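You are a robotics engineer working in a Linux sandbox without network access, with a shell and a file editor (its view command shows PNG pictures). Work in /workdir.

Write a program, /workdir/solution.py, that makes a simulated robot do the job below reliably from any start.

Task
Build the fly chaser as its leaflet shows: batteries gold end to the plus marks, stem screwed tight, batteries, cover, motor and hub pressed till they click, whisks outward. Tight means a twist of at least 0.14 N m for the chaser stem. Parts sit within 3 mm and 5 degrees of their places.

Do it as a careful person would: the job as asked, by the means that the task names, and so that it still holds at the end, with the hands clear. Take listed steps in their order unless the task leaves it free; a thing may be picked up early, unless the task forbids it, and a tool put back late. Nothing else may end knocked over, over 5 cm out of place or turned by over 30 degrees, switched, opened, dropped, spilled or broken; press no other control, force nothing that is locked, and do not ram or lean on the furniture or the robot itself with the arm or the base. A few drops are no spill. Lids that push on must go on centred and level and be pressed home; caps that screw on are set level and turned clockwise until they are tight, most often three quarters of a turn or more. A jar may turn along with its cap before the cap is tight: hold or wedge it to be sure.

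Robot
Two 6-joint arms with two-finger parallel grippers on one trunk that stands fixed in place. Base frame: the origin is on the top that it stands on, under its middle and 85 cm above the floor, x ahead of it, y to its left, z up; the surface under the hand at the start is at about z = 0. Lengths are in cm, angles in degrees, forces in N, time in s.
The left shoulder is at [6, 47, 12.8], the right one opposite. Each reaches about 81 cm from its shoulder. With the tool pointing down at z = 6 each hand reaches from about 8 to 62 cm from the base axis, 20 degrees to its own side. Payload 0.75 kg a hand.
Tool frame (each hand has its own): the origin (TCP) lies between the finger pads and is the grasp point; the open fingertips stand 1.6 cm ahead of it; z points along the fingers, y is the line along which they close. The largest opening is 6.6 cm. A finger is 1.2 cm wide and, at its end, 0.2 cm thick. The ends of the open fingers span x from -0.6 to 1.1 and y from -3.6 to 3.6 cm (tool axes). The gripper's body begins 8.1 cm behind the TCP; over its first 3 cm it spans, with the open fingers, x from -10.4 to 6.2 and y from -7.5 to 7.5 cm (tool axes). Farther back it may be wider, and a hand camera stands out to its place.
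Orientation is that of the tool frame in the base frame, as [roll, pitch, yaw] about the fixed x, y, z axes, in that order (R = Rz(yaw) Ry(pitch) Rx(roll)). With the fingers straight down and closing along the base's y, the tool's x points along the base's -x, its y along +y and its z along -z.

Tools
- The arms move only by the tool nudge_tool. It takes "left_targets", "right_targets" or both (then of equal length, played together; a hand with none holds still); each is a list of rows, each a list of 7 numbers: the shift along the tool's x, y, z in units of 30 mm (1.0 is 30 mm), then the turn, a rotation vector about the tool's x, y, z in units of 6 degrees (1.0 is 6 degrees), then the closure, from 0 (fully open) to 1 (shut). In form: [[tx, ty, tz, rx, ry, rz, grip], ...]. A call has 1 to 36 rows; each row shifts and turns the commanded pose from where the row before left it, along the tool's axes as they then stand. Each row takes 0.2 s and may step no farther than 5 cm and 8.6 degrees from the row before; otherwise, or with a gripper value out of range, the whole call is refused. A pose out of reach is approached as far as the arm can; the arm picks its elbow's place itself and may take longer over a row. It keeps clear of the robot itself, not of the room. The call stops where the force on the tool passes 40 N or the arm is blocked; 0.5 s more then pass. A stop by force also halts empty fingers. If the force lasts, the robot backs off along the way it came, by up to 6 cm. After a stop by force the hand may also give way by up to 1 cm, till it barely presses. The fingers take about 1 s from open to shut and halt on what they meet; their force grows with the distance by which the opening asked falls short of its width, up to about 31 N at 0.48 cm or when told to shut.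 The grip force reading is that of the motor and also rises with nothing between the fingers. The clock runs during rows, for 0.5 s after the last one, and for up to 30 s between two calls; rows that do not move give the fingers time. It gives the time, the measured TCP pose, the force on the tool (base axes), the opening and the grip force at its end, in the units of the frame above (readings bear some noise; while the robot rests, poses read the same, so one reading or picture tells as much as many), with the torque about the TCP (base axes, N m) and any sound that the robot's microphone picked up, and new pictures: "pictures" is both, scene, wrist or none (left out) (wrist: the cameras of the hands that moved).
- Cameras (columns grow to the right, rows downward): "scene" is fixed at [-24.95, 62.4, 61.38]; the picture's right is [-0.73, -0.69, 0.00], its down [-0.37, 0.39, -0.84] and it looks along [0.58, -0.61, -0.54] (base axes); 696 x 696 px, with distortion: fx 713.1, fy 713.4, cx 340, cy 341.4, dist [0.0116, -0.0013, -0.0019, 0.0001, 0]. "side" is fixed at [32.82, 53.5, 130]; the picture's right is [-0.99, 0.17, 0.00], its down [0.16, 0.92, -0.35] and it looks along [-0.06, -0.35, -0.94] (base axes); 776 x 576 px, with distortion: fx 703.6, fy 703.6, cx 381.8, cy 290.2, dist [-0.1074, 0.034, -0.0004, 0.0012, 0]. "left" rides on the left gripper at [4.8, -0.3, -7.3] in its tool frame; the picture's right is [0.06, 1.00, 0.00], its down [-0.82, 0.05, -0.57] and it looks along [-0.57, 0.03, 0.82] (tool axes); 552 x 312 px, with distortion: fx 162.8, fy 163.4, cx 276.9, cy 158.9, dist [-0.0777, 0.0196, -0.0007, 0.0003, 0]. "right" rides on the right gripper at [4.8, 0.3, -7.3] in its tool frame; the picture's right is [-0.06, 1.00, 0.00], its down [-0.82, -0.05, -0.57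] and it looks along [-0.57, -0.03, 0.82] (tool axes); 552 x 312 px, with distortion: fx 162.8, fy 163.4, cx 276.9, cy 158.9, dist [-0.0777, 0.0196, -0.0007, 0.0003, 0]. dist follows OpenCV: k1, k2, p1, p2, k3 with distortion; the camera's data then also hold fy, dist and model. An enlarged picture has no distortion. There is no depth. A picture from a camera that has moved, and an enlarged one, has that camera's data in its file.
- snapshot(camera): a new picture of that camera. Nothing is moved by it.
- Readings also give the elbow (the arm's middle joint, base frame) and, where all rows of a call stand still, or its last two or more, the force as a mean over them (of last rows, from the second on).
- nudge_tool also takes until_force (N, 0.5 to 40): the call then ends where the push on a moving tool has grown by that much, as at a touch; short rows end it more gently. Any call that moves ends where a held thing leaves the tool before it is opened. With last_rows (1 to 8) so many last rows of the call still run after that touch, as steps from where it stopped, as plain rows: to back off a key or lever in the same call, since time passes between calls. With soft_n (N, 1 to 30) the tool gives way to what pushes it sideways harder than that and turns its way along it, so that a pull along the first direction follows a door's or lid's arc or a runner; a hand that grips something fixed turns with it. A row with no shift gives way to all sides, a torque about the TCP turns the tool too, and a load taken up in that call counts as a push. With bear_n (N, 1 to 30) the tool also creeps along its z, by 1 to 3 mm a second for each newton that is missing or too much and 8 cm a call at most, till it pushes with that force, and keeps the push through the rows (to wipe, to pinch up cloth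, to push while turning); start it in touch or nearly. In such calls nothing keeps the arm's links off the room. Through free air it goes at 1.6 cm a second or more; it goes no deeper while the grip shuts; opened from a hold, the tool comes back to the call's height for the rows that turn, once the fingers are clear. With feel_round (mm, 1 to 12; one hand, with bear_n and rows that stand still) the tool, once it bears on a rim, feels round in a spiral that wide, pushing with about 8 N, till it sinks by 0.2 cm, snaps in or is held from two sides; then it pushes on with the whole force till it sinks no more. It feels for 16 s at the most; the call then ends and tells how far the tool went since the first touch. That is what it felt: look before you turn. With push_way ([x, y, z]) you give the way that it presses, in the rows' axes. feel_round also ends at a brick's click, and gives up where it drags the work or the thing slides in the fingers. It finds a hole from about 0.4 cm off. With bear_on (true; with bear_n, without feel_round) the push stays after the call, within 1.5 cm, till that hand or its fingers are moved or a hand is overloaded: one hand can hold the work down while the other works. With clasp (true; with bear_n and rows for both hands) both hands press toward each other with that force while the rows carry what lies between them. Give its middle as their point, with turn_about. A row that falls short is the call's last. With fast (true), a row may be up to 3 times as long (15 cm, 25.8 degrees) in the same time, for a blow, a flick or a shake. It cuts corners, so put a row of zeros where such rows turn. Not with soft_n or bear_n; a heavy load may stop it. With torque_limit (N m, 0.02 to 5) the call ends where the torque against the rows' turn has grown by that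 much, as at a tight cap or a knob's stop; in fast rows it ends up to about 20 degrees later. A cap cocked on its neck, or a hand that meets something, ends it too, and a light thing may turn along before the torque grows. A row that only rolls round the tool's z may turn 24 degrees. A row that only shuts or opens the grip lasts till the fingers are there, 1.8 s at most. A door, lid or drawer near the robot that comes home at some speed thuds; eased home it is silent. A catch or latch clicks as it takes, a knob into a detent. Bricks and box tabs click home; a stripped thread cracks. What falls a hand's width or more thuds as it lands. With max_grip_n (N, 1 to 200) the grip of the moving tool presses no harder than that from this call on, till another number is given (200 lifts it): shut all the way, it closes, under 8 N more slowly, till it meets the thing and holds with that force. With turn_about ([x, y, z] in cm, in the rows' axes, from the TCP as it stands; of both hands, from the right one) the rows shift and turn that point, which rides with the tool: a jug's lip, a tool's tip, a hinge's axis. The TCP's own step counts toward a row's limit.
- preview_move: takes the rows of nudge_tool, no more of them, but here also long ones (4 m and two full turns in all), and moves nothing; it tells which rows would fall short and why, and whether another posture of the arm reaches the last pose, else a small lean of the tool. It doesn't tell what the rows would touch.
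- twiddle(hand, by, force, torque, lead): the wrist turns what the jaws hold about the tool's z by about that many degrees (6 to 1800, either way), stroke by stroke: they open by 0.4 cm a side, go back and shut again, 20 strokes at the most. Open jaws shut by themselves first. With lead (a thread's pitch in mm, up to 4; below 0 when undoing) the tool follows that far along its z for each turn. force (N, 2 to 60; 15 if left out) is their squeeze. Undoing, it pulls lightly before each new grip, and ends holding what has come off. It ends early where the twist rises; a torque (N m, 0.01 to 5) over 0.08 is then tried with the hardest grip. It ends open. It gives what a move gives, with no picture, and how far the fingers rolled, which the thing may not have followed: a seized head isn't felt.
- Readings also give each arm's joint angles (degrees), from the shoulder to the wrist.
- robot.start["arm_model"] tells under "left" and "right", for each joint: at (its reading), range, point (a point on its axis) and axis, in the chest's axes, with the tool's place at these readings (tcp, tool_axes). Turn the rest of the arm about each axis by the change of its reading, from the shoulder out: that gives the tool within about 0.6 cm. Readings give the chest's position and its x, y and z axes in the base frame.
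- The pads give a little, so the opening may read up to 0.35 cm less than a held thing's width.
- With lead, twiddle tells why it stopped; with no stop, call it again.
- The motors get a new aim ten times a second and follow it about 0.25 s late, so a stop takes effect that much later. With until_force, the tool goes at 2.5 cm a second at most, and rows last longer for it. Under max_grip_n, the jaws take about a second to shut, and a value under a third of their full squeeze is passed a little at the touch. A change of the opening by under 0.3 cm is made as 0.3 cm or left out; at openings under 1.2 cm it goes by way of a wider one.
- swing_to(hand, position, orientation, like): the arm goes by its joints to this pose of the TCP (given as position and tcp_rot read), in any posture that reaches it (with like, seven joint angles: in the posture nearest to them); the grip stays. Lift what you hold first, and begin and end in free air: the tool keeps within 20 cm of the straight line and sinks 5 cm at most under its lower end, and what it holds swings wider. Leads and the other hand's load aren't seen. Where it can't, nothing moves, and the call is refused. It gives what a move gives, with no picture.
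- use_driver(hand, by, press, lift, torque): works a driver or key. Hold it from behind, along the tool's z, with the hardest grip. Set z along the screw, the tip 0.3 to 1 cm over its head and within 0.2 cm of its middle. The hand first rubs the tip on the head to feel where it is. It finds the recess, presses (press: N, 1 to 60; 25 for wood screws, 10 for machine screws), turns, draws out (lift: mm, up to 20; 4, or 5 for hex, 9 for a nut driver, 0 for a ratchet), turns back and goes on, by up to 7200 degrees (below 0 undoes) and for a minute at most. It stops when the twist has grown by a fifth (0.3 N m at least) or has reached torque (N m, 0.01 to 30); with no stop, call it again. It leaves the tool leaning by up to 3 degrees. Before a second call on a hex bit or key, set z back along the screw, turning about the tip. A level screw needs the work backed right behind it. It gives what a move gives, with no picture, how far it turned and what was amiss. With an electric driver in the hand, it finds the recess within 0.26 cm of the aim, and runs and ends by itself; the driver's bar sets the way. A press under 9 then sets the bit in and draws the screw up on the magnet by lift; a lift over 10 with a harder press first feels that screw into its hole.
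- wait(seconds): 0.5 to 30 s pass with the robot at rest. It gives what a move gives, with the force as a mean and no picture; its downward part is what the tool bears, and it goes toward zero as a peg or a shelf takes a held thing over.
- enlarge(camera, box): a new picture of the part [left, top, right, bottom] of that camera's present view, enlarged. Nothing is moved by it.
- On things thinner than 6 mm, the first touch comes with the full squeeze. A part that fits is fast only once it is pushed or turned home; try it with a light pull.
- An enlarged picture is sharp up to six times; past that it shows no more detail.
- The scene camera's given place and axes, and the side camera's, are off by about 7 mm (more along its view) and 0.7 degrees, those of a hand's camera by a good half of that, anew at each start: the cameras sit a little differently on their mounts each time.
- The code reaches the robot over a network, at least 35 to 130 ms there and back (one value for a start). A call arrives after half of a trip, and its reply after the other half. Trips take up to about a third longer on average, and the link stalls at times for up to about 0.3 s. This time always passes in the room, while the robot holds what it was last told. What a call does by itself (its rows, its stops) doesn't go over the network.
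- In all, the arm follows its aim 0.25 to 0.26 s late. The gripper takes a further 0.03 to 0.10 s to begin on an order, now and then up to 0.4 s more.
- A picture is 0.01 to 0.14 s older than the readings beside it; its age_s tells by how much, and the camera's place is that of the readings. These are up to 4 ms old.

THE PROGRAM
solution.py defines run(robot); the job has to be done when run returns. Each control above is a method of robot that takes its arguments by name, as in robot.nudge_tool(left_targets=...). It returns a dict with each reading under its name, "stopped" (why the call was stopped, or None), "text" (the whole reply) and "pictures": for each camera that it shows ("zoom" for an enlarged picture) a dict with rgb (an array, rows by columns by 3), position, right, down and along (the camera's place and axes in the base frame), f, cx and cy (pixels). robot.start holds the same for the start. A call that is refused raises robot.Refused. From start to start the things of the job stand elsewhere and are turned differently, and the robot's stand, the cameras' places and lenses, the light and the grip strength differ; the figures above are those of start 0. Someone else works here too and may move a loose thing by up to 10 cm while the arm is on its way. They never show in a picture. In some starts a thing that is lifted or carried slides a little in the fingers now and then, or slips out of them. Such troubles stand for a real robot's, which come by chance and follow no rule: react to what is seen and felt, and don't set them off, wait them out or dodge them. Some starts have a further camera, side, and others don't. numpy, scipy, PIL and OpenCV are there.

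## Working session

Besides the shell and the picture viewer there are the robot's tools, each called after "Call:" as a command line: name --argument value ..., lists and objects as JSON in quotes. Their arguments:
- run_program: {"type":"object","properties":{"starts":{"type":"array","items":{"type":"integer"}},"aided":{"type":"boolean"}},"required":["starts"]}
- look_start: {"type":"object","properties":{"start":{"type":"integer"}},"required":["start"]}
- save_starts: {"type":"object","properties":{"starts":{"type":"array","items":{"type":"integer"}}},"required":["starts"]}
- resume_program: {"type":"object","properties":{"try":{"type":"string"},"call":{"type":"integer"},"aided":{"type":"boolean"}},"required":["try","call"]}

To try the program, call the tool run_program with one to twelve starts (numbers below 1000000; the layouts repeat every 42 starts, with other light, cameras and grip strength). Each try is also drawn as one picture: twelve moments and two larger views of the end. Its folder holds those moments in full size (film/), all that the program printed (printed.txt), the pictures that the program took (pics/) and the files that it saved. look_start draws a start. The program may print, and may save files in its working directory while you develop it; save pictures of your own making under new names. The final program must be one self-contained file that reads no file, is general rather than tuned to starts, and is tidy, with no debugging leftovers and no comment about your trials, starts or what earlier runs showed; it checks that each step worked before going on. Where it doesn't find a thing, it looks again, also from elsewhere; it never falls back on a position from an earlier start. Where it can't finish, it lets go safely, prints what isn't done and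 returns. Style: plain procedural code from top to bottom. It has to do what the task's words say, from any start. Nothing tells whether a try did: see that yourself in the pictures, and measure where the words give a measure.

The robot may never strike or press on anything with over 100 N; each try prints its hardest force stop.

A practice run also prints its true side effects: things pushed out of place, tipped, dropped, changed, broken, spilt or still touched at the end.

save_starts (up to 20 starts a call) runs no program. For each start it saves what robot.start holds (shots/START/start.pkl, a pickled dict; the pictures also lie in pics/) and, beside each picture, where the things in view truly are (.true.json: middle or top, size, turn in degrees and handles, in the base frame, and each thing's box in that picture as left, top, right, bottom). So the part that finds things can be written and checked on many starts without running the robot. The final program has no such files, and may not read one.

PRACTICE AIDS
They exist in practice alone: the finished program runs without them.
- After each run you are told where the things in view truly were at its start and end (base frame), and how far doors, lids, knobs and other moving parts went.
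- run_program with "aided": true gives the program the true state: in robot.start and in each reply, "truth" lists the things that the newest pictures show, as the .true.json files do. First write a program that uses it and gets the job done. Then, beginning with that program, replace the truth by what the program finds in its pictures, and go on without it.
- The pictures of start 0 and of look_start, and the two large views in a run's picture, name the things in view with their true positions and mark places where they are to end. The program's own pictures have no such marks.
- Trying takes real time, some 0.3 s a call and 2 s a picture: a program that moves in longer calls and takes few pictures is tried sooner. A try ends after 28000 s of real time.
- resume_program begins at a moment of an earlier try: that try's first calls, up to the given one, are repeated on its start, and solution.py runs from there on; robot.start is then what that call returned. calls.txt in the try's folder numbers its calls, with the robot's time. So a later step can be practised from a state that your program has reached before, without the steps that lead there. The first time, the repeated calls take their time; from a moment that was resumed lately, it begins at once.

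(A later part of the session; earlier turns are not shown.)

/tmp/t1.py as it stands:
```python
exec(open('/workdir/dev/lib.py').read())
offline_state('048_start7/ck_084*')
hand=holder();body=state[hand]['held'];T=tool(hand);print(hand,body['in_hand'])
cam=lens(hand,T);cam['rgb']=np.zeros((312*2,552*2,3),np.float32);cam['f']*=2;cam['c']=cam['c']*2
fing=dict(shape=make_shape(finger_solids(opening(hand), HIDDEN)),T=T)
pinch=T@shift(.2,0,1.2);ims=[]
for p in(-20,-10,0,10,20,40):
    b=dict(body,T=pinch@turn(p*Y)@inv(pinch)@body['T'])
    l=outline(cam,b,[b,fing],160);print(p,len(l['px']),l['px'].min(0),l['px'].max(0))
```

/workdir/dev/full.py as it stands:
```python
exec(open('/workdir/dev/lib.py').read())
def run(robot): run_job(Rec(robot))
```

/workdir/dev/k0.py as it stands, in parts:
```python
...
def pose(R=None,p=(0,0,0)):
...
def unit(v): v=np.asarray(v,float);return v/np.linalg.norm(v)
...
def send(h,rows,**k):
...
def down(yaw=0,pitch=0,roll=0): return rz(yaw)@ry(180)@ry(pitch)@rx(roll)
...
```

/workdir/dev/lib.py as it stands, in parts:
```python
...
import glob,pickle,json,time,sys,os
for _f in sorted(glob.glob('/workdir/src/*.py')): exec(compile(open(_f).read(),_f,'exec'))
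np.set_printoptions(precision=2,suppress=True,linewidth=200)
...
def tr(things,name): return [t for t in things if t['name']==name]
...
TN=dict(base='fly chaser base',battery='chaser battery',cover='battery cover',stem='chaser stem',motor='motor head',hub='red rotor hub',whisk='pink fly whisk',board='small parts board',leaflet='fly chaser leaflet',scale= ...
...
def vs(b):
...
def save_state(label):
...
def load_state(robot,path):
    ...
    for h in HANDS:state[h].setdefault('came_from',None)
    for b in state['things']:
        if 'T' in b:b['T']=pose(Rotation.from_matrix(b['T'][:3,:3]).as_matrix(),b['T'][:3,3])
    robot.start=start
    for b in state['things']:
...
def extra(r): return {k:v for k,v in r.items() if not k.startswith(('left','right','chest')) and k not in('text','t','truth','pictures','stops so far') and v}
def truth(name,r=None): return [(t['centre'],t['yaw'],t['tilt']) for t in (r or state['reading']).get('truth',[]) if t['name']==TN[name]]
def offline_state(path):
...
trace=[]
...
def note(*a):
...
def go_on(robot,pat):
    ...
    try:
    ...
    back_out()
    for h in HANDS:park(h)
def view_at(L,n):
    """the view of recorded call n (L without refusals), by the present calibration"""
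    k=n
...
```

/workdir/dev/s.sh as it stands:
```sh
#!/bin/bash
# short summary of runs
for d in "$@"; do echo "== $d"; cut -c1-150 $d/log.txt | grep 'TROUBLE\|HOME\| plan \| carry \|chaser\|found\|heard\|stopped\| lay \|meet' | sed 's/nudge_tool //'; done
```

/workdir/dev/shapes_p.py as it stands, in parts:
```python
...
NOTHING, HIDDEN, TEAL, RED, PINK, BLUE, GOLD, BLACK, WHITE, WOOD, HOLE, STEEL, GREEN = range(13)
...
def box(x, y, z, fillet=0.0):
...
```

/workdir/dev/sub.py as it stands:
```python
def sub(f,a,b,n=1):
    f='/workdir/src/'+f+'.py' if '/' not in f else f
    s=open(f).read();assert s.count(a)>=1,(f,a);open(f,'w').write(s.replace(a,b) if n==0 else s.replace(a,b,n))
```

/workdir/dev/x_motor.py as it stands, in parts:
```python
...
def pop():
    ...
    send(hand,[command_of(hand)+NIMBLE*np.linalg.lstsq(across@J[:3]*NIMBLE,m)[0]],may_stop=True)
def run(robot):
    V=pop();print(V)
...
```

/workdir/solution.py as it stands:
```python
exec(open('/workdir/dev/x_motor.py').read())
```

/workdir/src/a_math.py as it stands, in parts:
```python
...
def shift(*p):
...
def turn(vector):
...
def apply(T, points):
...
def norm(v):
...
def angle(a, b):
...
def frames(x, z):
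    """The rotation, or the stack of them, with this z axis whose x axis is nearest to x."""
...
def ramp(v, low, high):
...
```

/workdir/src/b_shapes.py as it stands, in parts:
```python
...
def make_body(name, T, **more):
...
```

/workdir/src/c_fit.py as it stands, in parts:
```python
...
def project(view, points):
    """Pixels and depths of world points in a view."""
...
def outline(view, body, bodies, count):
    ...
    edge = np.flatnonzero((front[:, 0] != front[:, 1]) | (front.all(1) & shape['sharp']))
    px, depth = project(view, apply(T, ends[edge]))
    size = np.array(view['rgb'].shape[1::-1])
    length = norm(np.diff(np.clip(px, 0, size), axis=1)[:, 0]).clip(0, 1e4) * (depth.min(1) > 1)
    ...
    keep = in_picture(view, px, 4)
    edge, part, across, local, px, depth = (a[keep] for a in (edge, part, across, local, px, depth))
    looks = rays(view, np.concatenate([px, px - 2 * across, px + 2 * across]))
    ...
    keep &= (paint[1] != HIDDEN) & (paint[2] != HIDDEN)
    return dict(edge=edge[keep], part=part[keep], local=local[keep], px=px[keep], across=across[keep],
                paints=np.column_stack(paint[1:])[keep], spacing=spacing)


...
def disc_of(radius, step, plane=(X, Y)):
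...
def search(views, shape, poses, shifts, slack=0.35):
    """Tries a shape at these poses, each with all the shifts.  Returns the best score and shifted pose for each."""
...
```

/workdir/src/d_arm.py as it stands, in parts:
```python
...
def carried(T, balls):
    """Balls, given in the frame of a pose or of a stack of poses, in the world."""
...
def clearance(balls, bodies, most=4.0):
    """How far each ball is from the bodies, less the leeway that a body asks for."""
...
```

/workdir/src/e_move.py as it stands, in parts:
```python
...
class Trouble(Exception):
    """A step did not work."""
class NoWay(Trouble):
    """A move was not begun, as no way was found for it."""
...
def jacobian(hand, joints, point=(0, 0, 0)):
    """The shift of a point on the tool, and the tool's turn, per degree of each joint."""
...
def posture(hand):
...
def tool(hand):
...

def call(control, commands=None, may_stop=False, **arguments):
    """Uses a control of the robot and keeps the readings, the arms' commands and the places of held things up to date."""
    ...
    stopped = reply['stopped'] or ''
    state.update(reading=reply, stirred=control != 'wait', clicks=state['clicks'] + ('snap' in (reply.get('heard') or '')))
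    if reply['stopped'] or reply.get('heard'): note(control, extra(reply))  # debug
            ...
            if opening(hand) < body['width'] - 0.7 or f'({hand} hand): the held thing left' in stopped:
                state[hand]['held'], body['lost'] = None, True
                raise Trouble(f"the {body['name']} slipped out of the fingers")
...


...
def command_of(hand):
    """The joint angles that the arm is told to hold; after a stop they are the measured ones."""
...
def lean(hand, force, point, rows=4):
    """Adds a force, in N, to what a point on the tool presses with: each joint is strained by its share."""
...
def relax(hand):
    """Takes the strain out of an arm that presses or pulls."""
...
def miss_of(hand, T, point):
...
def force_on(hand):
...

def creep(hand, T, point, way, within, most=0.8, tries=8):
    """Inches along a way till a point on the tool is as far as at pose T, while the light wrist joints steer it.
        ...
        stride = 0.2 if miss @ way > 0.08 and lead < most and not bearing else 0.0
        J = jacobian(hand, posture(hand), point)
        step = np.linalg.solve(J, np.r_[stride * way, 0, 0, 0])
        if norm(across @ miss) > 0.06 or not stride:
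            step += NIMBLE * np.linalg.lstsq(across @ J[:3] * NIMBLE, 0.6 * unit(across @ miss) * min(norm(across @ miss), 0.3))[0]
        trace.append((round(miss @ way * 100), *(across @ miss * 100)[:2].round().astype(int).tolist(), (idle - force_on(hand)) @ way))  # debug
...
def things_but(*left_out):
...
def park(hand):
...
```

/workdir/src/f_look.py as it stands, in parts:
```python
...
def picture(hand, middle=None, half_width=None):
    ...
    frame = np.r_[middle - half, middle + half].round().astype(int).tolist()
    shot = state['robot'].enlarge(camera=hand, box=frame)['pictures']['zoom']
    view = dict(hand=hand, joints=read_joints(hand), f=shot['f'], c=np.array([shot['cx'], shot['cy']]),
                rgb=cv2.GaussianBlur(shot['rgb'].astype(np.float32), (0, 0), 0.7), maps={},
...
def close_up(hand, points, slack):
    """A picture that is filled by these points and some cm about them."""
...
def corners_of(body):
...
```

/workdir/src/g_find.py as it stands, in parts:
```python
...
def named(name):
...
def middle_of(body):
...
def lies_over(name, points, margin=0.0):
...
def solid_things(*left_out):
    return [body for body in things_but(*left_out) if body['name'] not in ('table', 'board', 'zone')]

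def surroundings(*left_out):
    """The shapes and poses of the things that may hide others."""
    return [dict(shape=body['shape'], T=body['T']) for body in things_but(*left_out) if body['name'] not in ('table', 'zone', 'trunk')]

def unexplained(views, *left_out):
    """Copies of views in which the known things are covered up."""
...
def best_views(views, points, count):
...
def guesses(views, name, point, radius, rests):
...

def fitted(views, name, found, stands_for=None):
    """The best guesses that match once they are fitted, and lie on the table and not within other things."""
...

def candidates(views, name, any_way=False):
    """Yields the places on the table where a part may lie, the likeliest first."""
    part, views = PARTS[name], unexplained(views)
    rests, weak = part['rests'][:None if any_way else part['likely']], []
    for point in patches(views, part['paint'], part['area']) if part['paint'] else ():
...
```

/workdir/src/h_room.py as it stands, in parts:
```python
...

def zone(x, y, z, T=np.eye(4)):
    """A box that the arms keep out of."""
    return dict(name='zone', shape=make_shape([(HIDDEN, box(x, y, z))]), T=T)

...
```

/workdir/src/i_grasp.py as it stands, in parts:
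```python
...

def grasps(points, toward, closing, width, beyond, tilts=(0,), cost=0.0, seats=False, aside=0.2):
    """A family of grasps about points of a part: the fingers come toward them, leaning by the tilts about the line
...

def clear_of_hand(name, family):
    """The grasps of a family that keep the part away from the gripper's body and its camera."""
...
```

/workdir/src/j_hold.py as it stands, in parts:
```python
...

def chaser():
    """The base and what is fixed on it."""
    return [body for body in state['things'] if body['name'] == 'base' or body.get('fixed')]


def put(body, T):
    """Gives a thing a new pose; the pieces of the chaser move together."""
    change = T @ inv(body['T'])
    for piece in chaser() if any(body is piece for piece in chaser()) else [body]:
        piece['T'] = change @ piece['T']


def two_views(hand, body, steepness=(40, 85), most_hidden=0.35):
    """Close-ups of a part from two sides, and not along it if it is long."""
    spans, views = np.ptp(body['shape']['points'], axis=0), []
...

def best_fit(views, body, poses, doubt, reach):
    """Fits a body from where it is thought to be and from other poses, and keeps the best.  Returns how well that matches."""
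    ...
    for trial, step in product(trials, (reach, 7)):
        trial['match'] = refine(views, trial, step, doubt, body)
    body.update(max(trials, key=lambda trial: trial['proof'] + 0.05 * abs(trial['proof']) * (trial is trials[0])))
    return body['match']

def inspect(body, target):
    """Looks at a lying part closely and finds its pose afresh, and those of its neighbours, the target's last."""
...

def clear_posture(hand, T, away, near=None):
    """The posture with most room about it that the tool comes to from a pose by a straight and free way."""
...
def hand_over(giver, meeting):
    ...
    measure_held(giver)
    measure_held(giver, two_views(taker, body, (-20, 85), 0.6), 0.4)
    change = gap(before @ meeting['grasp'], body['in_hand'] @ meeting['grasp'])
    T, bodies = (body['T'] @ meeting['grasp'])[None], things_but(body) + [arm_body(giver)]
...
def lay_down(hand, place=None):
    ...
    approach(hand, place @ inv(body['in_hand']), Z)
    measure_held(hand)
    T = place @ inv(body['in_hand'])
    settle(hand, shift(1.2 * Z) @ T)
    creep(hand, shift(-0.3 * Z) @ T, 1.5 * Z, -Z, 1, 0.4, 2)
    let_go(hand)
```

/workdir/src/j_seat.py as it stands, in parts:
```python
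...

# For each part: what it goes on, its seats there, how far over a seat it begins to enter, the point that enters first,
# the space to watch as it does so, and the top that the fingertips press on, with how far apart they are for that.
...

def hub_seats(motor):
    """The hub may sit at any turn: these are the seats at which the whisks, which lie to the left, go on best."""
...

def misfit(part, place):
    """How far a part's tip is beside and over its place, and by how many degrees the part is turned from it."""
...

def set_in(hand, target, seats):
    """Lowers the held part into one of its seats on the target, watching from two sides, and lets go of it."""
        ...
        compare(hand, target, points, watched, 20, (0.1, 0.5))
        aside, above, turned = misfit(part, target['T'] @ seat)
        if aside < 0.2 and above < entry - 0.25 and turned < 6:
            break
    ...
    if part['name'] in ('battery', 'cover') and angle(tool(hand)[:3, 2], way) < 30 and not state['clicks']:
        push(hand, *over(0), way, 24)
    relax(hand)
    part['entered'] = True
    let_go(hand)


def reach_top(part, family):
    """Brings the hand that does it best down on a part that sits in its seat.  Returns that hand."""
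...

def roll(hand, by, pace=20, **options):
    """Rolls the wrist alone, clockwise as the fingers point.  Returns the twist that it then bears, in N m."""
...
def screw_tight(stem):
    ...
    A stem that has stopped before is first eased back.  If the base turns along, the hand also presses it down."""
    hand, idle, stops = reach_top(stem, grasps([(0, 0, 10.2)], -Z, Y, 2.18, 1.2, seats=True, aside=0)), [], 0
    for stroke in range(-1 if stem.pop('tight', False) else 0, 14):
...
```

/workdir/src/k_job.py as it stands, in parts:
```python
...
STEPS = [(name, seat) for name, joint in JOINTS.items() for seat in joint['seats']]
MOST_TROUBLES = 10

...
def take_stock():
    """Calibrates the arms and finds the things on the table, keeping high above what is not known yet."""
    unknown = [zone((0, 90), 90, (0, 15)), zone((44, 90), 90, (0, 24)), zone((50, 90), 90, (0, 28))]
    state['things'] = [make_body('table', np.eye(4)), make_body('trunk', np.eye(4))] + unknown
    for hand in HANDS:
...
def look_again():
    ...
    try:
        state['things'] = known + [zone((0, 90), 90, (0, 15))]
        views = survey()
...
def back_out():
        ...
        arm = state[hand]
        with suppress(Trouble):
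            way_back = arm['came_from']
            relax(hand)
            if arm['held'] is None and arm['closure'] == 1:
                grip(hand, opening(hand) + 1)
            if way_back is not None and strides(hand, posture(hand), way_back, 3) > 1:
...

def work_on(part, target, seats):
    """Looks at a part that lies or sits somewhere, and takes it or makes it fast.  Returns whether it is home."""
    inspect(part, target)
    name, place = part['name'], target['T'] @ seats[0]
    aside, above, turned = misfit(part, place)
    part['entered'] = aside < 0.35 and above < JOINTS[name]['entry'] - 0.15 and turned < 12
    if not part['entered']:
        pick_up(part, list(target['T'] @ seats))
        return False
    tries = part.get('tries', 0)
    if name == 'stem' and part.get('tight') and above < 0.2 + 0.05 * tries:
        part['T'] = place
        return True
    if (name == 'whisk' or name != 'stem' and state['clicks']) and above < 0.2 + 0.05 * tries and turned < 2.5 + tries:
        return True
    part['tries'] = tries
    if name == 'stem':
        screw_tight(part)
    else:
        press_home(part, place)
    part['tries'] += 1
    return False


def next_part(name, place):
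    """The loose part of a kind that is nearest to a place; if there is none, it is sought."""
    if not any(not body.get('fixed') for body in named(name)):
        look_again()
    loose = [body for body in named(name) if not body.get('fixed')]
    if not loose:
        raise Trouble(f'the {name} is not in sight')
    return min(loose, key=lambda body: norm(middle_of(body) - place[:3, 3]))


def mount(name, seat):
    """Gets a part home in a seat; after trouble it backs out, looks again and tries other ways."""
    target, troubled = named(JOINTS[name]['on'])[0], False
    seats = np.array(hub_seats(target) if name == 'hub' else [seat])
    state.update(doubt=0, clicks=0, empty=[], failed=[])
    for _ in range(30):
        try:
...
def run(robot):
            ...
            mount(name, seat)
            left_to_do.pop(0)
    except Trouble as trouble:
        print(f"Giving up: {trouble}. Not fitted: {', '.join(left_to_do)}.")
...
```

Call:
resume_program --try "048_start0" --call 840 --aided true

```text
start 0: the program ran to its end; ended at 1187 s after 156 calls; force stops 0; side effects: none; picture: runs/057_start0/film.png
truly, at the start (base frame, cm): fly chaser base middle [23.0, -0.1, 2.8], turned -18.0 degrees; pink fly whisk middle [33.4, 30.1, 2.0], turned 146.0 degrees; pink fly whisk middle [40.5, 15.7, 2.3], turned 116.0 degrees; chaser battery middle [23.0, 29.3, 1.5], turned 61.0 degrees; chaser battery middle [48.8, 34.0, 0.7], turned 117.0 degrees; battery cover middle [21.6, -14.0, 2.8], turned -156.0 degrees; chaser stem middle [37.7, -14.0, 7.5], turned 90.0 degrees; motor head middle [46.2, -15.2, 1.6], turned 20.0 degrees; red rotor hub middle [29.5, -22.5, 1.6], turned -155.0 degrees; market dial scale pan middle [58.4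, 22.7, 20.3], slid to 0.0 (shut 0.0, open 1.6); small parts board middle [32.2, 1.0, 1.6], turned -90.0 degrees; fly chaser leaflet middle [58.0, -9.5, 13.3], turned -90.0 degrees; market dial scale middle [58.0, 22.7, 8.5], turned -94.0 degrees; cookie can lid middle [26.5, 38.5, 0.2], turned 90.0 degrees; label printer print button middle [51.0, 39.5, 7.8], slid to -0.0 (shut 0.0, open 0.2); order card middle [28.0, -37.0, 0.0], turned -90.0 degrees
truly, at the end (base frame, cm): fly chaser base middle [23.0, -0.2, 2.8], turned -21.0 degrees; pink fly whisk middle [33.4, 30.1, 2.0], turned 146.0 degrees; pink fly whisk middle [40.5, 15.7, 2.3], turned 116.0 degrees; battery cover middle [20.2, 0.9, 4.7], turned -21.0 degrees; chaser stem middle [27.1, -1.8, 10.1], turned 87.0 degrees; motor head middle [26.9, -1.9, 18.3], turned 87.0 degrees; red rotor hub middle [29.5, -22.5, 1.6], turned -155.0 degrees; small parts board middle [32.2, 1.0, 1.6], turned -90.0 degrees; empty cookie can middle [27.0, 49.0, 5.0], turned 90.0 degrees; cookie can lid middle [27.0, 60.0, 10.2], turned 90.0 degrees; cookie can lid middle [26.5, 38.5, 0.2], turned 90.0 degrees; fly chaser leaflet middle [58.0, -9.5, 13.3], turned -90.0 degrees; full cookie can middle [27.0, 60.0, 5.0], turned 90.0 degrees; label printer print button middle [51.0, 39.5, 7.8], slid to -0.0 (shut 0.0, open 0.2); can seamer lifting lever middle [47.8, 62.0, 12.4], turned to 0.0 degrees (shut 0.0, open 50.0); market dial scale pan middle [58.4, 22.7, 20.3], slid to 0.0 (shut 0.0, open 1.6)
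truly, parts that move: market dial scale pan slides from 0 (shut) to 16 (open) mm: 0 at the start, 0 to 0 on the way, 0 at the end; label printer print button slides from 0 (shut) to 2 (open) mm: -0 at the start, -0 to -0 on the way, -0 at the end; label printer roll cover turns from 0 (shut) to 100 (open) degrees: -0 at the start, -0 to -0 on the way, -0 at the end; can seamer lifting lever turns from 0 (shut) to 50 (open) degrees: 0 at the start, 0 to 0 on the way, 0 at the end
{'ck': '048_start0/ck_0840*', 'span': 2.2, 'gain': 0, 'rock': [(-1.35, 0, 4), (0, 1.35, 5), (0, -1.35, 5)]}
```

```bash
cd /workdir/runs; cut -c1-170 057*/log.txt | grep -v 'creep\|hover\| by \|before\| m0\|push'
```

```text
840 {'ck': '048_start0/ck_0840*', 'span': 2.2, 'gain': 0, 'rock': [(-1.35, 0, 4), (0, 1.35, 5), (0, -1.35, 5)]}
849 misfit [-0.14 -0.03  0.81] 2.27
851 x [-0.42 -0.9  -0.09] [66.01 26.26 53.65 -1.27 95.19  0.69]
865 touch motor [26.8, -1.8, 19.1] 3 stem [27.1, -1.8, 10.1] 2 d [-0.3  0.   9. ]
867  motor [26.8, -1.8, 19.1] 3 stem [27.1, -1.8, 10.1] 2 d [-0.3  0.   9. ]
875  motor [26.8, -1.9, 18.9] 5 stem [27.1, -1.8, 10.1] 2 d [-0.3 -0.1  8.8]
883  motor [26.9, -1.9, 18.7] 6 stem [27.2, -1.7, 10.1] 1 d [-0.3 -0.2  8.6]
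889 nudge_tool {'heard': 'snap'}
891  motor [26.9, -1.9, 18.3] 5 stem [27.2, -1.7, 10.1] 2 d [-0.3 -0.2  8.2]
893 end motor [26.9, -1.9, 18.3] 5 stem [27.2, -1.7, 10.1] 2 d [-0.3 -0.2  8.2]
897 free motor [26.8, -1.9, 18.3] 5 stem [27.1, -1.8, 10.1] 2 d [-0.3 -0.1  8.2]
904 misfit [-0.08  0.06 -0.02] 4.27
923 rock motor [26.8, -1.9, 18.3] 5 stem [27.1, -1.8, 10.1] 2 d [-0.3 -0.1  8.2]
927 free motor [26.8, -1.9, 18.3] 5 stem [27.1, -1.8, 10.1] 2 d [-0.3 -0.1  8.2]
934 misfit [-0.09  0.05 -0.06] 3.85
953 rock motor [26.7, -1.9, 18.3] 6 stem [27.1, -1.8, 10.1] 2 d [-0.4 -0.1  8.2]
957 free motor [26.7, -1.9, 18.3] 6 stem [27.1, -1.8, 10.1] 2 d [-0.4 -0.1  8.2]
964 misfit [-0.12  0.04  0.27] 4.92
985 rock motor [26.9, -1.9, 18.3] 3 stem [27.1, -1.8, 10.1] 2 d [-0.2 -0.1  8.2]
989 free motor [26.9, -1.9, 18.3] 3 stem [27.1, -1.8, 10.1] 2 d [-0.2 -0.1  8.2]
996 misfit [-0.07  0.02  0.17] 3.36
```

```bash
cd /workdir; cp -r src /tmp/src_048; cat > /tmp/e2.py <<'EOF'
exec(open('/workdir/dev/sub.py').read())
def between(f,a,b,new):
    f='/workdir/src/'+f+'.py';s=open(f).read();i=s.index(a);j=s.index(b,i) if b else len(s);open(f,'w').write(s[:i]+new+s[j:])
# outline: clip edges that pass the camera
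sub('c_fit',"""    px, depth = project(view, apply(T, ends[edge]))
    size =""","""    depth = project(view, apply(T, ends[edge]))[1]
    too_near = np.clip((2 - depth) / np.maximum(depth[:, ::-1] - depth, 0.001), 0, 1)
    ends[edge] += too_near[..., None] * (ends[edge, ::-1] - ends[edge])
    px, depth = project(view, apply(T, ends[edge]))
    size =""")
sub('c_fit',"""    edge, part, across, local, px, depth = (a[keep] for a in (edge, part, across, local, px, depth))""","""    across, local, px, depth = (a[keep] for a in (across, local, px, depth))""")
sub('c_fit',"""    return dict(edge=edge[keep], part=part[keep], local=local[keep], px=px[keep], across=across[keep],
                paints=np.column_stack(paint[1:])[keep], spacing=spacing)""","""    return dict(local=local[keep], px=px[keep], across=across[keep], paints=np.column_stack(paint[1:])[keep], spacing=spacing)""")
# steering
sub('e_move',"def creep(","""def steering(hand, point, way, by):
    \"\"\"The turns of the light joints that shift a point on the tool by so much across a way.\"\"\"
    J = (np.eye(3) - np.outer(way, way)) @ jacobian(hand, posture(hand), point)[:3]
    return NIMBLE * np.linalg.lstsq(J * NIMBLE, by)[0]


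def creep(""")
sub('e_move',"""        J = jacobian(hand, posture(hand), point)
        step = np.linalg.solve(J, np.r_[stride * way, 0, 0, 0])
""","""        step = np.linalg.solve(jacobian(hand, posture(hand), point), np.r_[stride * way, 0, 0, 0])
""")
sub('e_move',"step += NIMBLE * np.linalg.lstsq(across @ J[:3] * NIMBLE, 0.6 * unit(across @ miss) * min(norm(across @ miss), 0.3))[0]","step += steering(hand, point, way, 0.6 * unit(across @ miss) * min(norm(across @ miss), 0.3))")
# finding
sub('g_find',"('table', 'board', 'zone')]","('table', 'board', 'zone', 'unknown')]")
sub('g_find',"('table', 'zone', 'trunk')]","('table', 'zone', 'unknown', 'trunk')]")
between('g_find',"def fitted(","def candidates(",'''def sunk(body):
    """How deep a body reaches into the board or the table."""
    corners = corners_of(body)
    return (BOARD_Z * lies_over('board', corners, 0.5) - corners[:, 2]).max()


def merit(body):
    """How much speaks for a fitted pose."""
    return body['proof'] - 0.6 * abs(body['proof']) * ramp(sunk(body), 0.5, 1.2)


def fitted(views, name, found, stands_for=None):
    """The best guesses that match once they are fitted, and lie on the table and not within other things."""
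    found = sorted(found, key=lambda guess: -guess[0])[:6]
    bodies = [make_body(name, T) for score, T in found if score > max(0.6 * found[0][0], 0.08)]
    bodies = [body for body in bodies if refine(best_views(views, skin_of(body), 4), body, 10, stands_for=stands_for) > 0.38]
    return [body for body in bodies if corners_of(body)[:, 2].min() < 5.5 and sunk(body) < 1.3
            and clearance(carried(body['T'], body['shape']['skin']), solid_things(stands_for)).min() > -1.2
            and clearance(np.r_[middle_of(body), 0], named('zone')) > 0]


def find_near(views, name, point, radius, rests, stands_for=None):
    """The pose of a part near a point that most of the views' edges speak for."""
    bodies = fitted(views, name, guesses(views, name, point, radius, rests), stands_for)
    return max(bodies, key=lambda body: merit(body) * (1 + 0.1 * body['T'][2, 2]), default=None)


''')
sub('g_find',"    part, views = PARTS[name], unexplained(views)\n","    part = PARTS[name]\n    views = unexplained(views, *(named('base') if part['paint'] != TEAL else []))\n")
sub('h_room',"""def zone(x, y, z, T=np.eye(4)):
    \"\"\"A box that the arms keep out of.\"\"\"
    return dict(name='zone', shape""","""def zone(x, y, z, T=np.eye(4), name='zone'):
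    \"\"\"A box that the arms keep out of.\"\"\"
    return dict(name=name, shape""")
sub('k_job',"    unknown = [zone((0, 90), 90, (0, 15)), zone((44, 90), 90, (0, 24)), zone((50, 90), 90, (0, 28))]\n","    unknown = [zone((x, 90), 90, (0, z), name='unknown') for x, z in ((0, 15), (44, 24), (50, 28))]\n")
sub('k_job',"known + [zone((0, 90), 90, (0, 15))]","known + [zone((0, 90), 90, (0, 15), name='unknown')]")
# presses
sub('i_grasp',"def clear_of_hand(","""def presses(top, closing, span, cost=0.0):
    \"\"\"A family of ways to set both fingertips, so far apart, on the top of a part: flat, or with the corner that leads.\"\"\"
    poses, costs = [], []
    for tilt, side in product(ALL_TILTS[:7], BOTH):
        tip = FINGERTIP + np.sign(tilt) * np.array([0.51, 0, -0.04])
        poses.append(pose(frames(np.cross(side * closing, -Z), -Z), (top + 0.1) * Z) @ turn(-(tilt + 4.4) * Y) @ shift(-tip))
        costs.append(cost + abs(tilt) / 8)
    return dict(poses=np.array(poses), costs=np.array(costs), width=span, seats=False)


def clear_of_hand(""")
sub('i_grasp',"def grasps(","FINGERTIP = np.array([0.42, 0, 1.51])\n\n\ndef grasps(")
# holding
between('j_hold',"def chaser():","def two_views(",'''def chaser():
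    """The base and what sits on it."""
    return [body for body in state['things'] if body['name'] == 'base' or body.get('trust')]


def put(body, T):
    """Gives a thing a new pose.  The pieces of the chaser move together, but motor and hub turn only what is on them."""
    change, slide = T @ inv(body['T']), shift(T[:3, 3] - body['T'][:3, 3])
    level = body['T'][2, 3] if body['name'] in ('motor', 'hub') else -np.inf
    for piece in chaser() if any(body is piece for piece in chaser()) else [body]:
        piece['T'] = (change if piece['T'][2, 3] >= level else slide) @ piece['T']


''')
sub('j_hold',"key=lambda trial: trial['proof'] + 0.05 * abs(trial['proof']) * (trial is trials[0])))","key=lambda trial: merit(trial) + 0.08 * abs(trial['proof']) * (trial is trials[0])))")
between('j_hold',"def inspect(","def clear_posture(",'''def likeliest(found):
    return [T for _, T in sorted(found, key=lambda guess: -guess[0])[:3]]


def inspect(body, target):
    """Looks at a part closely and finds its pose afresh, and those of its neighbours, the target's last.  False if it is not there."""
    hand, part, board = free_hand(middle_of(body)), dict(body), named('board')[0]
    park(OTHER[hand])
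    views = two_views(hand, body)
    lying = find_near(views, body['name'], middle_of(body), 2.0, PARTS[body['name']]['rests'], body)
    poses = [lying['T']] if lying else []
    if body.get('trust'):
        cocked = [body['T'] @ turn(by) for by in product((-10, 0, 10), range(-24, 25, 8), (-10, 0, 10))]
        poses += likeliest(search(views, body['shape'], cocked, np.vstack([disc_of(1.5, 0.3) + z * Z for z in (-0.5, 0, 0.5, 1)]), 0.2))
    if best_fit(views, part, poses, (0.5, 5), 14, body) < 0.45:
        return False
    note(vs(part))  # debug
    skin, slide = carried(part['T'], part['shape']['skin']), shift(*(part['T'] - body['T'])[:2, 3], 0)
    body['T'] = part['T']
    for other in things_but(body, *chaser()) + [target]:
        trial, poses = dict(other), [slide @ other['T']] if body.get('trust') and other is target else []
        if other['name'] in (*PARTS, 'board') and clearance(skin, [other]).min() < 3:
            if best_fit(views, trial, poses, (0.25, 0.02 if other is board else 1), 12, other) > 0.45 and trial['seen'] > 50:
                note('  by', other['name'], trial['match'], gap(other['T'], trial['T']))  # debug
                put(other, trial['T'])
    body['T'] = part['T']
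    lowest = min(corners_of(body), key=lambda corner: corner[2])
    level = min(board['T'][2, 3], lowest[2] - BOARD_Z * lies_over('board', lowest, 0.5))
    board['T'][2, 3] = named('table')[0]['T'][2, 3] = np.clip(level, -0.5, 0.5)
    return True


def fit_held(hand, views, leeway, pivots):
    """Finds how a part sits in the fingers; it may have slid between them or pivoted about their tips.  False if it does not show."""
    body, T = state[hand]['held'], tool(hand)
    part, pinch = dict(body), T @ shift(0.2, 0, 1.2)
    poses = [pinch @ turn(pivot * Y) @ inv(pinch) @ body['T'] for pivot in range(-pivots, pivots + 1, 5)]
    poses = likeliest(search(views, body['shape'], poses, disc_of(2.0, 0.2, (T[:3, 0], T[:3, 2])), 0.15 + leeway / 2))
    match = best_fit(views, part, poses, (np.add((0.2, 0, 0.2), leeway), (3, 5, 3), T[:3, :3]), 20, body)
    note('held', match, gap(inv(T) @ body['T'], inv(T) @ part['T']))  # debug
    if match > 0.4:
        body.update(T=part['T'], in_hand=inv(T) @ part['T'])
    return match > 0.4


def measure_from_aside(hand):
    """Finds how a part sits in the fingers with the camera of the other hand."""
    body = state[hand]['held']
    if not fit_held(hand, two_views(OTHER[hand], body, (-20, 85), 0.6), 0.4, 90):
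        raise Trouble(f"the {body['name']} does not show in the fingers")


def measure_held(hand):
    """Finds how a part sits in the fingers, with the hand's own camera if that shows it."""
    skin = skin_of(state[hand]['held'])
    near = norm(skin - tool(hand)[:3, 3]) < 6
    if not fit_held(hand, [close_up(hand, points, 1.5) for points in ([skin] if near.all() else [skin[near], skin])], 0.1, 40):
        measure_from_aside(hand)
        park(OTHER[hand])


''')
sub('j_hold',"def best_fit(views, body, poses, doubt, reach):","def best_fit(views, body, poses, doubt, reach, stands_for=None):")
sub('j_hold',"refine(views, trial, step, doubt, body)","refine(views, trial, step, doubt, stands_for)")
sub('j_hold',"    measure_held(giver, two_views(taker, body, (-20, 85), 0.6), 0.4)\n","    measure_from_aside(giver)\n")
sub('j_hold',"""    measure_held(hand)
    T = place @ inv(body['in_hand'])
""","""    try:
        measure_held(hand)
    except Trouble:
        if holder() is None:
            raise
    T = place @ inv(body['in_hand'])
""")
# seating
between('j_seat',"# For each part: what","def hub_seats(",'''# For each part: what it goes on, its seats there, how far over a seat it begins to enter and is let go, the point that
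# enters first, the space to watch as it does so, and the top that the fingertips press on: along which axes, and how far apart.
JOINTS = dict(
    battery=dict(on='base', seats=[shift(HOLDER_X, k * CELL_Y, 3.28) for k in BOTH], entry=1.2, rests=0.2, tip=(0, 0, 0),
                 space=box(3.5, 2, (-1, 3)), top=0.65, spans=[(Y, 0.6)]),
    cover=dict(on='base', seats=[shift(HOLDER_X, 0, DECK_Z)], entry=2.01, rests=0.2, tip=(0, 0, 0),
               space=box(4, 3.6, (0, 5.5)), top=3.86, spans=[(X, 2.8), (Y, 0.4, 1)]),
    stem=dict(on='base', seats=[shift(STUD_X, 0, 2.55)], entry=1.3, rests=0.65, tip=(0, 0, 0), space=box(2, 2, (-1, 4.5)), top=10.2),
    motor=dict(on='stem', seats=[shift(0, 0, 12)], entry=1.4, rests=0.45, tip=(0, 0, 0),
               space=box(1.8, 1.8, (-3.5, 7.5)), top=4.48, spans=[(Y, 2.2)]),
    hub=dict(on='motor', seats=[shift(0, 0, 4.48)], entry=1.2, rests=0.2, tip=(0, 0, 0),
             space=box(2.7, 1.7, (-3, 4)), top=1.59, spans=[(X, 2.6), (Y, 1.1, 2)]),
    whisk=dict(on='hub', seats=[turn(a * Z) @ shift(SOCKET_X, 0, 1.59) for a in (0, 180)], entry=1.21, rests=0, tip=(0, 0, -1.2),
               space=box((-4.5, 3), 1.5, (-2.5, 4)), top=1.6, spans=[(Y, 0.5), (X, 0.5, 1)]))


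''')
between('j_seat',"def misfit(","def set_in(",'''def nearest_alike(part, place):
    """Of the poses in which a part looks the same, the one that is turned least from a place."""
    return max(part['T'] @ ALIKE[part['name']], key=lambda T: np.trace(T[:3, :3].T @ place[:3, :3]))


def misfit(part, target, seat):
    """How far a part's tip is beside and over a seat, and by how many degrees the part is turned from it."""
    tip, place = JOINTS[part['name']]['tip'], target['T'] @ seat
    miss = (apply(part['T'], tip) - apply(place, tip)) @ target['T'][:3, :3]
    axes = dict(battery=[0], cover=[0, 2], whisk=[0, 2]).get(part['name'], [2])
    turned = max(angle(nearest_alike(part, place)[:3, k], place[:3, k]) for k in axes)
    note('misfit', miss, turned)  # debug
    return norm(miss[:2]), miss[2], turned


def push(hand, T, point, way, most, step=3):
    """Presses along a way with a force that grows by steps till something clicks, or the tool gets as far as pose T.

    The fingers keep a part level along the line that joins them; across that line it may tip, so there the wrist steers."""
    clicks, across = state['clicks'], unit(np.cross(T[:3, 1], way))
    for k in range(3 * most // step):
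        miss = miss_of(hand, T, point)[:3]
        if k % 3 == 0: note('push', miss_of(hand, T, point), force_on(hand))  # debug
        if state['clicks'] > clicks or miss @ way < 0 or state['reading']['stopped']:
            break
        if k % 3 == 0:
            lean(hand, step * way, point, max(10 // step, 1))
        elif abs(miss @ across) > 0.06:
            send(hand, [command_of(hand) + steering(hand, point, way, 0.8 * np.clip(miss @ across, -0.4, 0.4) * across)], may_stop=True)
    relax(hand)


''')
sub('j_seat',"misfit(part, target['T'] @ seat)\n        if aside < 0.2 and above < entry - 0.25 and turned < 6:","misfit(part, target, seat)\n        if state['clicks'] or aside < 0.2 and above < entry - 0.25 and turned < 6:")
sub('j_seat',"push(hand, *over(0), way, 24)","push(hand, *over(-0.35), way, 24)")
sub('j_seat',"    part['entered'] = True\n","    part['trust'] = 2\n")
between('j_seat',"def reach_top(","def roll(",'''def reach_top(part, families):
    """Brings the hand that does it best down on the top of a part in its seat, as if the part stood straight.  Returns that hand."""
    seen, top = part['T'], JOINTS[part['name']]['top'] * Z
    part['T'] = straight = pose(frames(seen[:3, 0], named('base')[0]['T'][:3, 2]), apply(seen, top)) @ shift(-top)
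    plan = cheapest(plan for hand, family in product(HANDS, families) for plan in picks(hand, part, family))
    part['T'] = seen
    if np.isinf(plan['cost']):
        raise NoWay(f"no hand gets at the top of the {part['name']}")
    plan.update(reach=inv(seen) @ straight @ plan['reach'], open=plan['open'] if plan['seats'] else plan['width'])
    note('top', plan['hand'], plan['cost'], plan['width'], (seen @ plan['reach'])[:3, 2])  # debug
    park(OTHER[plan['hand']])
    aimed = reach_for(part, plan)
    put(named('base')[0], shift(aimed[:3, 3] - (seen @ plan['reach'])[:3, 3]) @ named('base')[0]['T'])
    return plan['hand']


def press_home(part, target, seat):
    """Presses a part into its seat with the fingertips: lightly if it has only to be righted, and briskly if it is stubborn."""
    name, top = part['name'], JOINTS[part['name']]['top']
    hand = reach_top(part, [presses(top, *span) for span in JOINTS[name]['spans']])
    place = named('stem')[0]['T'] @ JOINTS['motor']['seats'][0] @ seat if name == 'hub' else target['T'] @ seat
    T, way = shift(apply(place, top * Z) - apply(part['T'], top * Z)) @ tool(hand), -place[:3, 2]
    most, step = (3, 3) if name == 'whisk' else (18, 3) if state['clicks'] else (42, 3) if part['tries'] < 2 else (56, 14)
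    creep(hand, shift(0.4 * way) @ tool(hand), FINGERTIP, way, 1, 0.3, 1)
    push(hand, shift(1.2 * way) @ T, FINGERTIP, way, most, step)
    withdraw(hand, Z)


''')
sub('j_seat',"reach_top(stem, grasps([(0, 0, 10.2)], -Z, Y, 2.18, 1.2, seats=True, aside=0))","reach_top(stem, [grasps([JOINTS['stem']['top'] * Z], -Z, Y, 2.18, 1.2, seats=True, aside=0)])")
# job
sub('k_job',"MOST_TROUBLES = 10","MOST_TROUBLES = 14")
sub('k_job',"""            if arm['held'] is None and arm['closure'] == 1:
""","""            if arm['held'] is not None and state['clicks']:
                arm['held']['trust'], arm['held'] = 2, None
            if arm['held'] is None and arm['closure'] == 1:
""")
between('k_job',"def work_on(","def run(",'''def work_on(part, target, seats):
    """Looks at a part that lies or sits somewhere, and takes it or makes it fast.  Returns whether it is home.

    A part that was put in its seat has some trust: it takes two looks to believe that it is not there."""
    name, tries, shows = part['name'], part.get('tries', 0), inspect(part, target)
    aside, above, turned = misfit(part, target, seats[0])
    fast = state['clicks'] or part.get('tight')
    entered = shows and aside < (1.2 if fast else 0.45) and above < JOINTS[name]['entry'] - 0.15 and turned < (30 if name == 'whisk' else 12)
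    part['trust'] = 2 if entered else max(part.get('trust', 0) - 1, 0)
    part['lost'] = not shows and not part['trust']
    if part['lost'] or part['trust'] == 1:
        raise Trouble(f'the {name} is not where it should be')
    if not entered:
        pick_up(part, list(target['T'] @ seats))
        return False
    part['T'] = nearest_alike(part, target['T'] @ seats[0])
    if (fast or name == 'whisk') and above < 0.2 + 0.05 * tries and turned < (2.5 if name in ('motor', 'hub') else 4) + 0.6 * tries:
        if target['name'] == 'base':
            part['T'] = target['T'] @ seats[0]
        return True
    part['tries'] = tries
    if name == 'stem':
        screw_tight(part)
        find_chaser()
    else:
        press_home(part, target, seats[0])
    part['tries'] += 1
    return False


def next_part(name, place):
    """The loose part of a kind that is in its seat or else nearest to it, unless it gives trouble; if there is none, it is sought."""
    if all(body.get('fixed') for body in named(name)):
        look_again()
    loose = [body for body in named(name) if not body.get('fixed')]
    if not loose:
        raise Trouble(f'the {name} is not in sight')
    return min(loose, key=lambda body: (not body.get('trust'), body.get('troubles', 0) // 3, norm(middle_of(body) - place[:3, 3])))


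def recover():
    """Gets the hands clear after trouble and finds again what may have moved; now and then it lays a held part down."""
    lost = [body for body in state['things'] if body.get('lost')]
    state.update(things=things_but(*lost), empty=state['empty'] + [middle_of(body) for body in lost])
    back_out()
    find_chaser()
    if holder() is not None and state['doubt'] % 3 == 0:
        with suppress(NoWay):
            lay_down(holder())
    if lost:
        look_again()


def mount(name, seat):
    """Gets a part home in a seat; after trouble it backs out, looks again and tries other ways."""
    target, part, troubled = named(JOINTS[name]['on'])[0], {}, False
    seats = np.array(hub_seats(target) if name == 'hub' else [seat])
    state.update(doubt=0, clicks=0, empty=[], failed=[])
    for _ in range(40):
        try:
            if troubled:
                recover()
                troubled = False
            if holder() is not None:
                carry_on(holder(), target, seats)
            else:
                part = next_part(name, target['T'] @ seat)
                part['fixed'] = work_on(part, target, seats)
                if part['fixed']:
                    note('HOME', name, truth(name)); save_state(name + '_home')  # debug
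                    return
            save_state(name)  # debug
        except Trouble as trouble:
            print(f'{name}: {trouble}')
            note('TROUBLE', trouble)  # debug
            troubled, state['doubt'], part['troubles'] = True, state['doubt'] + 1, part.get('troubles', 0) + 1
            if state['doubt'] > MOST_TROUBLES:
                break
    raise Trouble(f'the {name} is not home')


''')
sub('k_job',"""            left_to_do.pop(0)
""","""            left_to_do.pop(0)
""")
sub('k_job',"""        with suppress(Trouble):
            park(hand)
""","""        with suppress(Trouble):
            park(hand)
    verdict()  # debug
""")
L='/workdir/dev/lib.py'
sub(L,"""    for b in state['things']:
        if 'T' in b:""","""    for b in state['things']:
        if b.get('fixed') or b.pop('entered',0):b['trust']=2
        if 'T' in b:""")
sub(L,"""def truth(name,r=None): return [(t['centre'],t['yaw'],t['tilt']) for t in (r or state['reading']).get('truth',[]) if t['name']==TN[name]]""",
"""def truth(name): return [(t['centre'],t['yaw'],t['tilt']) for t in getattr(state['robot'],'known',[]) if t['name']==TN[name]]
def verdict():
    with suppress(Exception):
        th=state['robot'].snapshot(camera='scene').get('truth',[])
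        note('END',*[f"{n}{t['centre']}/{t['yaw']:.0f}/{t['tilt']}" for n in('base','cover','stem','motor','hub','whisk') for t in tr(th,TN[n])])""")
sub(L,"    for h in HANDS:park(h)\n","    for h in HANDS:park(h)\n    verdict()\n")
sub('/workdir/dev/s.sh',"TROUBLE\\|","TROUBLE\\|END\\|")
EOF
python3 /tmp/e2.py; grep -n "best_fit(" src/*.py; python3 /tmp/t1.py
```

```text
src/j_hold.py:40:def best_fit(views, body, poses, doubt, reach, stands_for=None):
src/j_hold.py:63:    if best_fit(views, part, poses, (0.5, 5), 14, body) < 0.45:
src/j_hold.py:71:            if best_fit(views, trial, poses, (0.25, 0.02 if other is board else 1), 12, other) > 0.45 and trial['seen'] > 50:
src/j_hold.py:87:    match = best_fit(views, part, poses, (np.add((0.2, 0, 0.2), leeway), (3, 5, 3), T[:3, :3]), 20, body)
src/k_job.py:59:        match = best_fit(views, whole, [slid_pose(views, whole, 11, range(-48, 49, 8))], ((0.6, 0.6, 0.25), (0.7, 0.7, 3)), 14)
left [[ 0.81  0.   -0.59  0.74]
 [ 0.   -1.    0.    0.  ]
 [-0.59  0.   -0.81  1.73]
 [ 0.    0.    0.    1.  ]]
-20 90 [525.8    6.65] [661.46 311.34]
-10 76 [517.08   9.36] [678.91 310.68]
0 80 [502.18  15.85] [717.21 309.42]
10 72 [463.4    7.78] [804.19 307.68]
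20 64 [471.08 172.51] [802.05 304.82]
40 25 [535.08 198.75] [586.08 306.27]
```

```bash
cd /workdir; cat > /tmp/e3.py <<'EOF'
exec(open('/workdir/dev/sub.py').read())
sub('j_seat',"""    aimed = reach_for(part, plan)
    put(named('base')[0], shift(aimed[:3, 3] - (seen @ plan['reach'])[:3, 3]) @ named('base')[0]['T'])
""","    reach_for(part, plan)\n")
sub('k_job',"    fast = state['clicks'] or part.get('tight')\n","    fast = part.get('tight') if name == 'stem' else state['clicks'] or tries > 3\n")
sub('e_move',"state[hand]['held'], body['lost'] = None, True","state[hand]['held'], body['slipped'] = None, True")
sub('k_job','''def recover():
    """Gets the hands clear after trouble and finds again what may have moved; now and then it lays a held part down."""
''','''def recover(place):
    """Gets the hands clear after trouble and finds again what may have moved; now and then it lays a held part down.

    A part that slipped out right over its place may have dropped into it."""
    for body in [body for body in state['things'] if body.pop('slipped', False)]:
        if norm((body['T'] - place)[:3, 3]) < 4.5:
            body.update(trust=2, T=pose(body['T'][:3, :3], place[:3, 3] + 0.3 * Z))
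        else:
            body['lost'] = True
''')
sub('k_job',"""    find_chaser()
    if holder() is not None and state['doubt'] % 3 == 0:
        with suppress(NoWay):
            lay_down(holder())
""","""    with suppress(NoWay):
        find_chaser()
        if holder() is not None and state['doubt'] % 3 == 0:
            lay_down(holder())
""")
sub('k_job',"                recover()\n","                recover(target['T'] @ seat)\n")
sub('f_look',"""    shot = state['robot'].enlarge(camera=hand, box=frame)['pictures']['zoom']
""","""    reply = state['robot'].enlarge(camera=hand, box=frame)
    shot, state['clicks'] = reply['pictures']['zoom'], state['clicks'] + clicked(reply)
""")
sub('e_move',"clicks=state['clicks'] + ('snap' in (reply.get('heard') or '')))","clicks=state['clicks'] + clicked(reply))")
sub('e_move',"def call(","""def clicked(reply):
    return 'snap' in (reply.get('heard') or '')


def call(""")
EOF
python3 /tmp/e3.py; cp dev/full.py solution.py; python3 -m pyflakes --version; cat > dev/build.py <<'EOF'
import glob,re
s=''.join(open(f).read() for f in sorted(glob.glob('/workdir/src/*.py')))
s='\n'.join(l for l in s.split('\n') if not l.rstrip().endswith('# debug'))
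open('/workdir/dev/built.py','w').write(s)
import ast,builtins,symtable
t=symtable.symtable(s,'built','exec');G={x.get_name() for x in t.get_symbols() if x.is_assigned() or x.is_imported() or x.is_namespace()}
used=set()
def walk(t):
    for x in t.get_symbols():
        if x.is_referenced() and (x.is_global() or t.get_type()=='module'):used.add(x.get_name())
    for c in t.get_children():walk(c)
walk(t)
print(len(s.split('\n')),'lines; undefined',sorted(n for n in used-G if not hasattr(builtins,n)),'unused',sorted(G-used),'longest',max(map(len,s.split('\n'))))
EOF
python3 dev/build.py
```

```text
2207 lines; undefined [] unused ['clear_of_hand', 'heading', 'run'] longest 149
python3.13: No module named pyflakes
```

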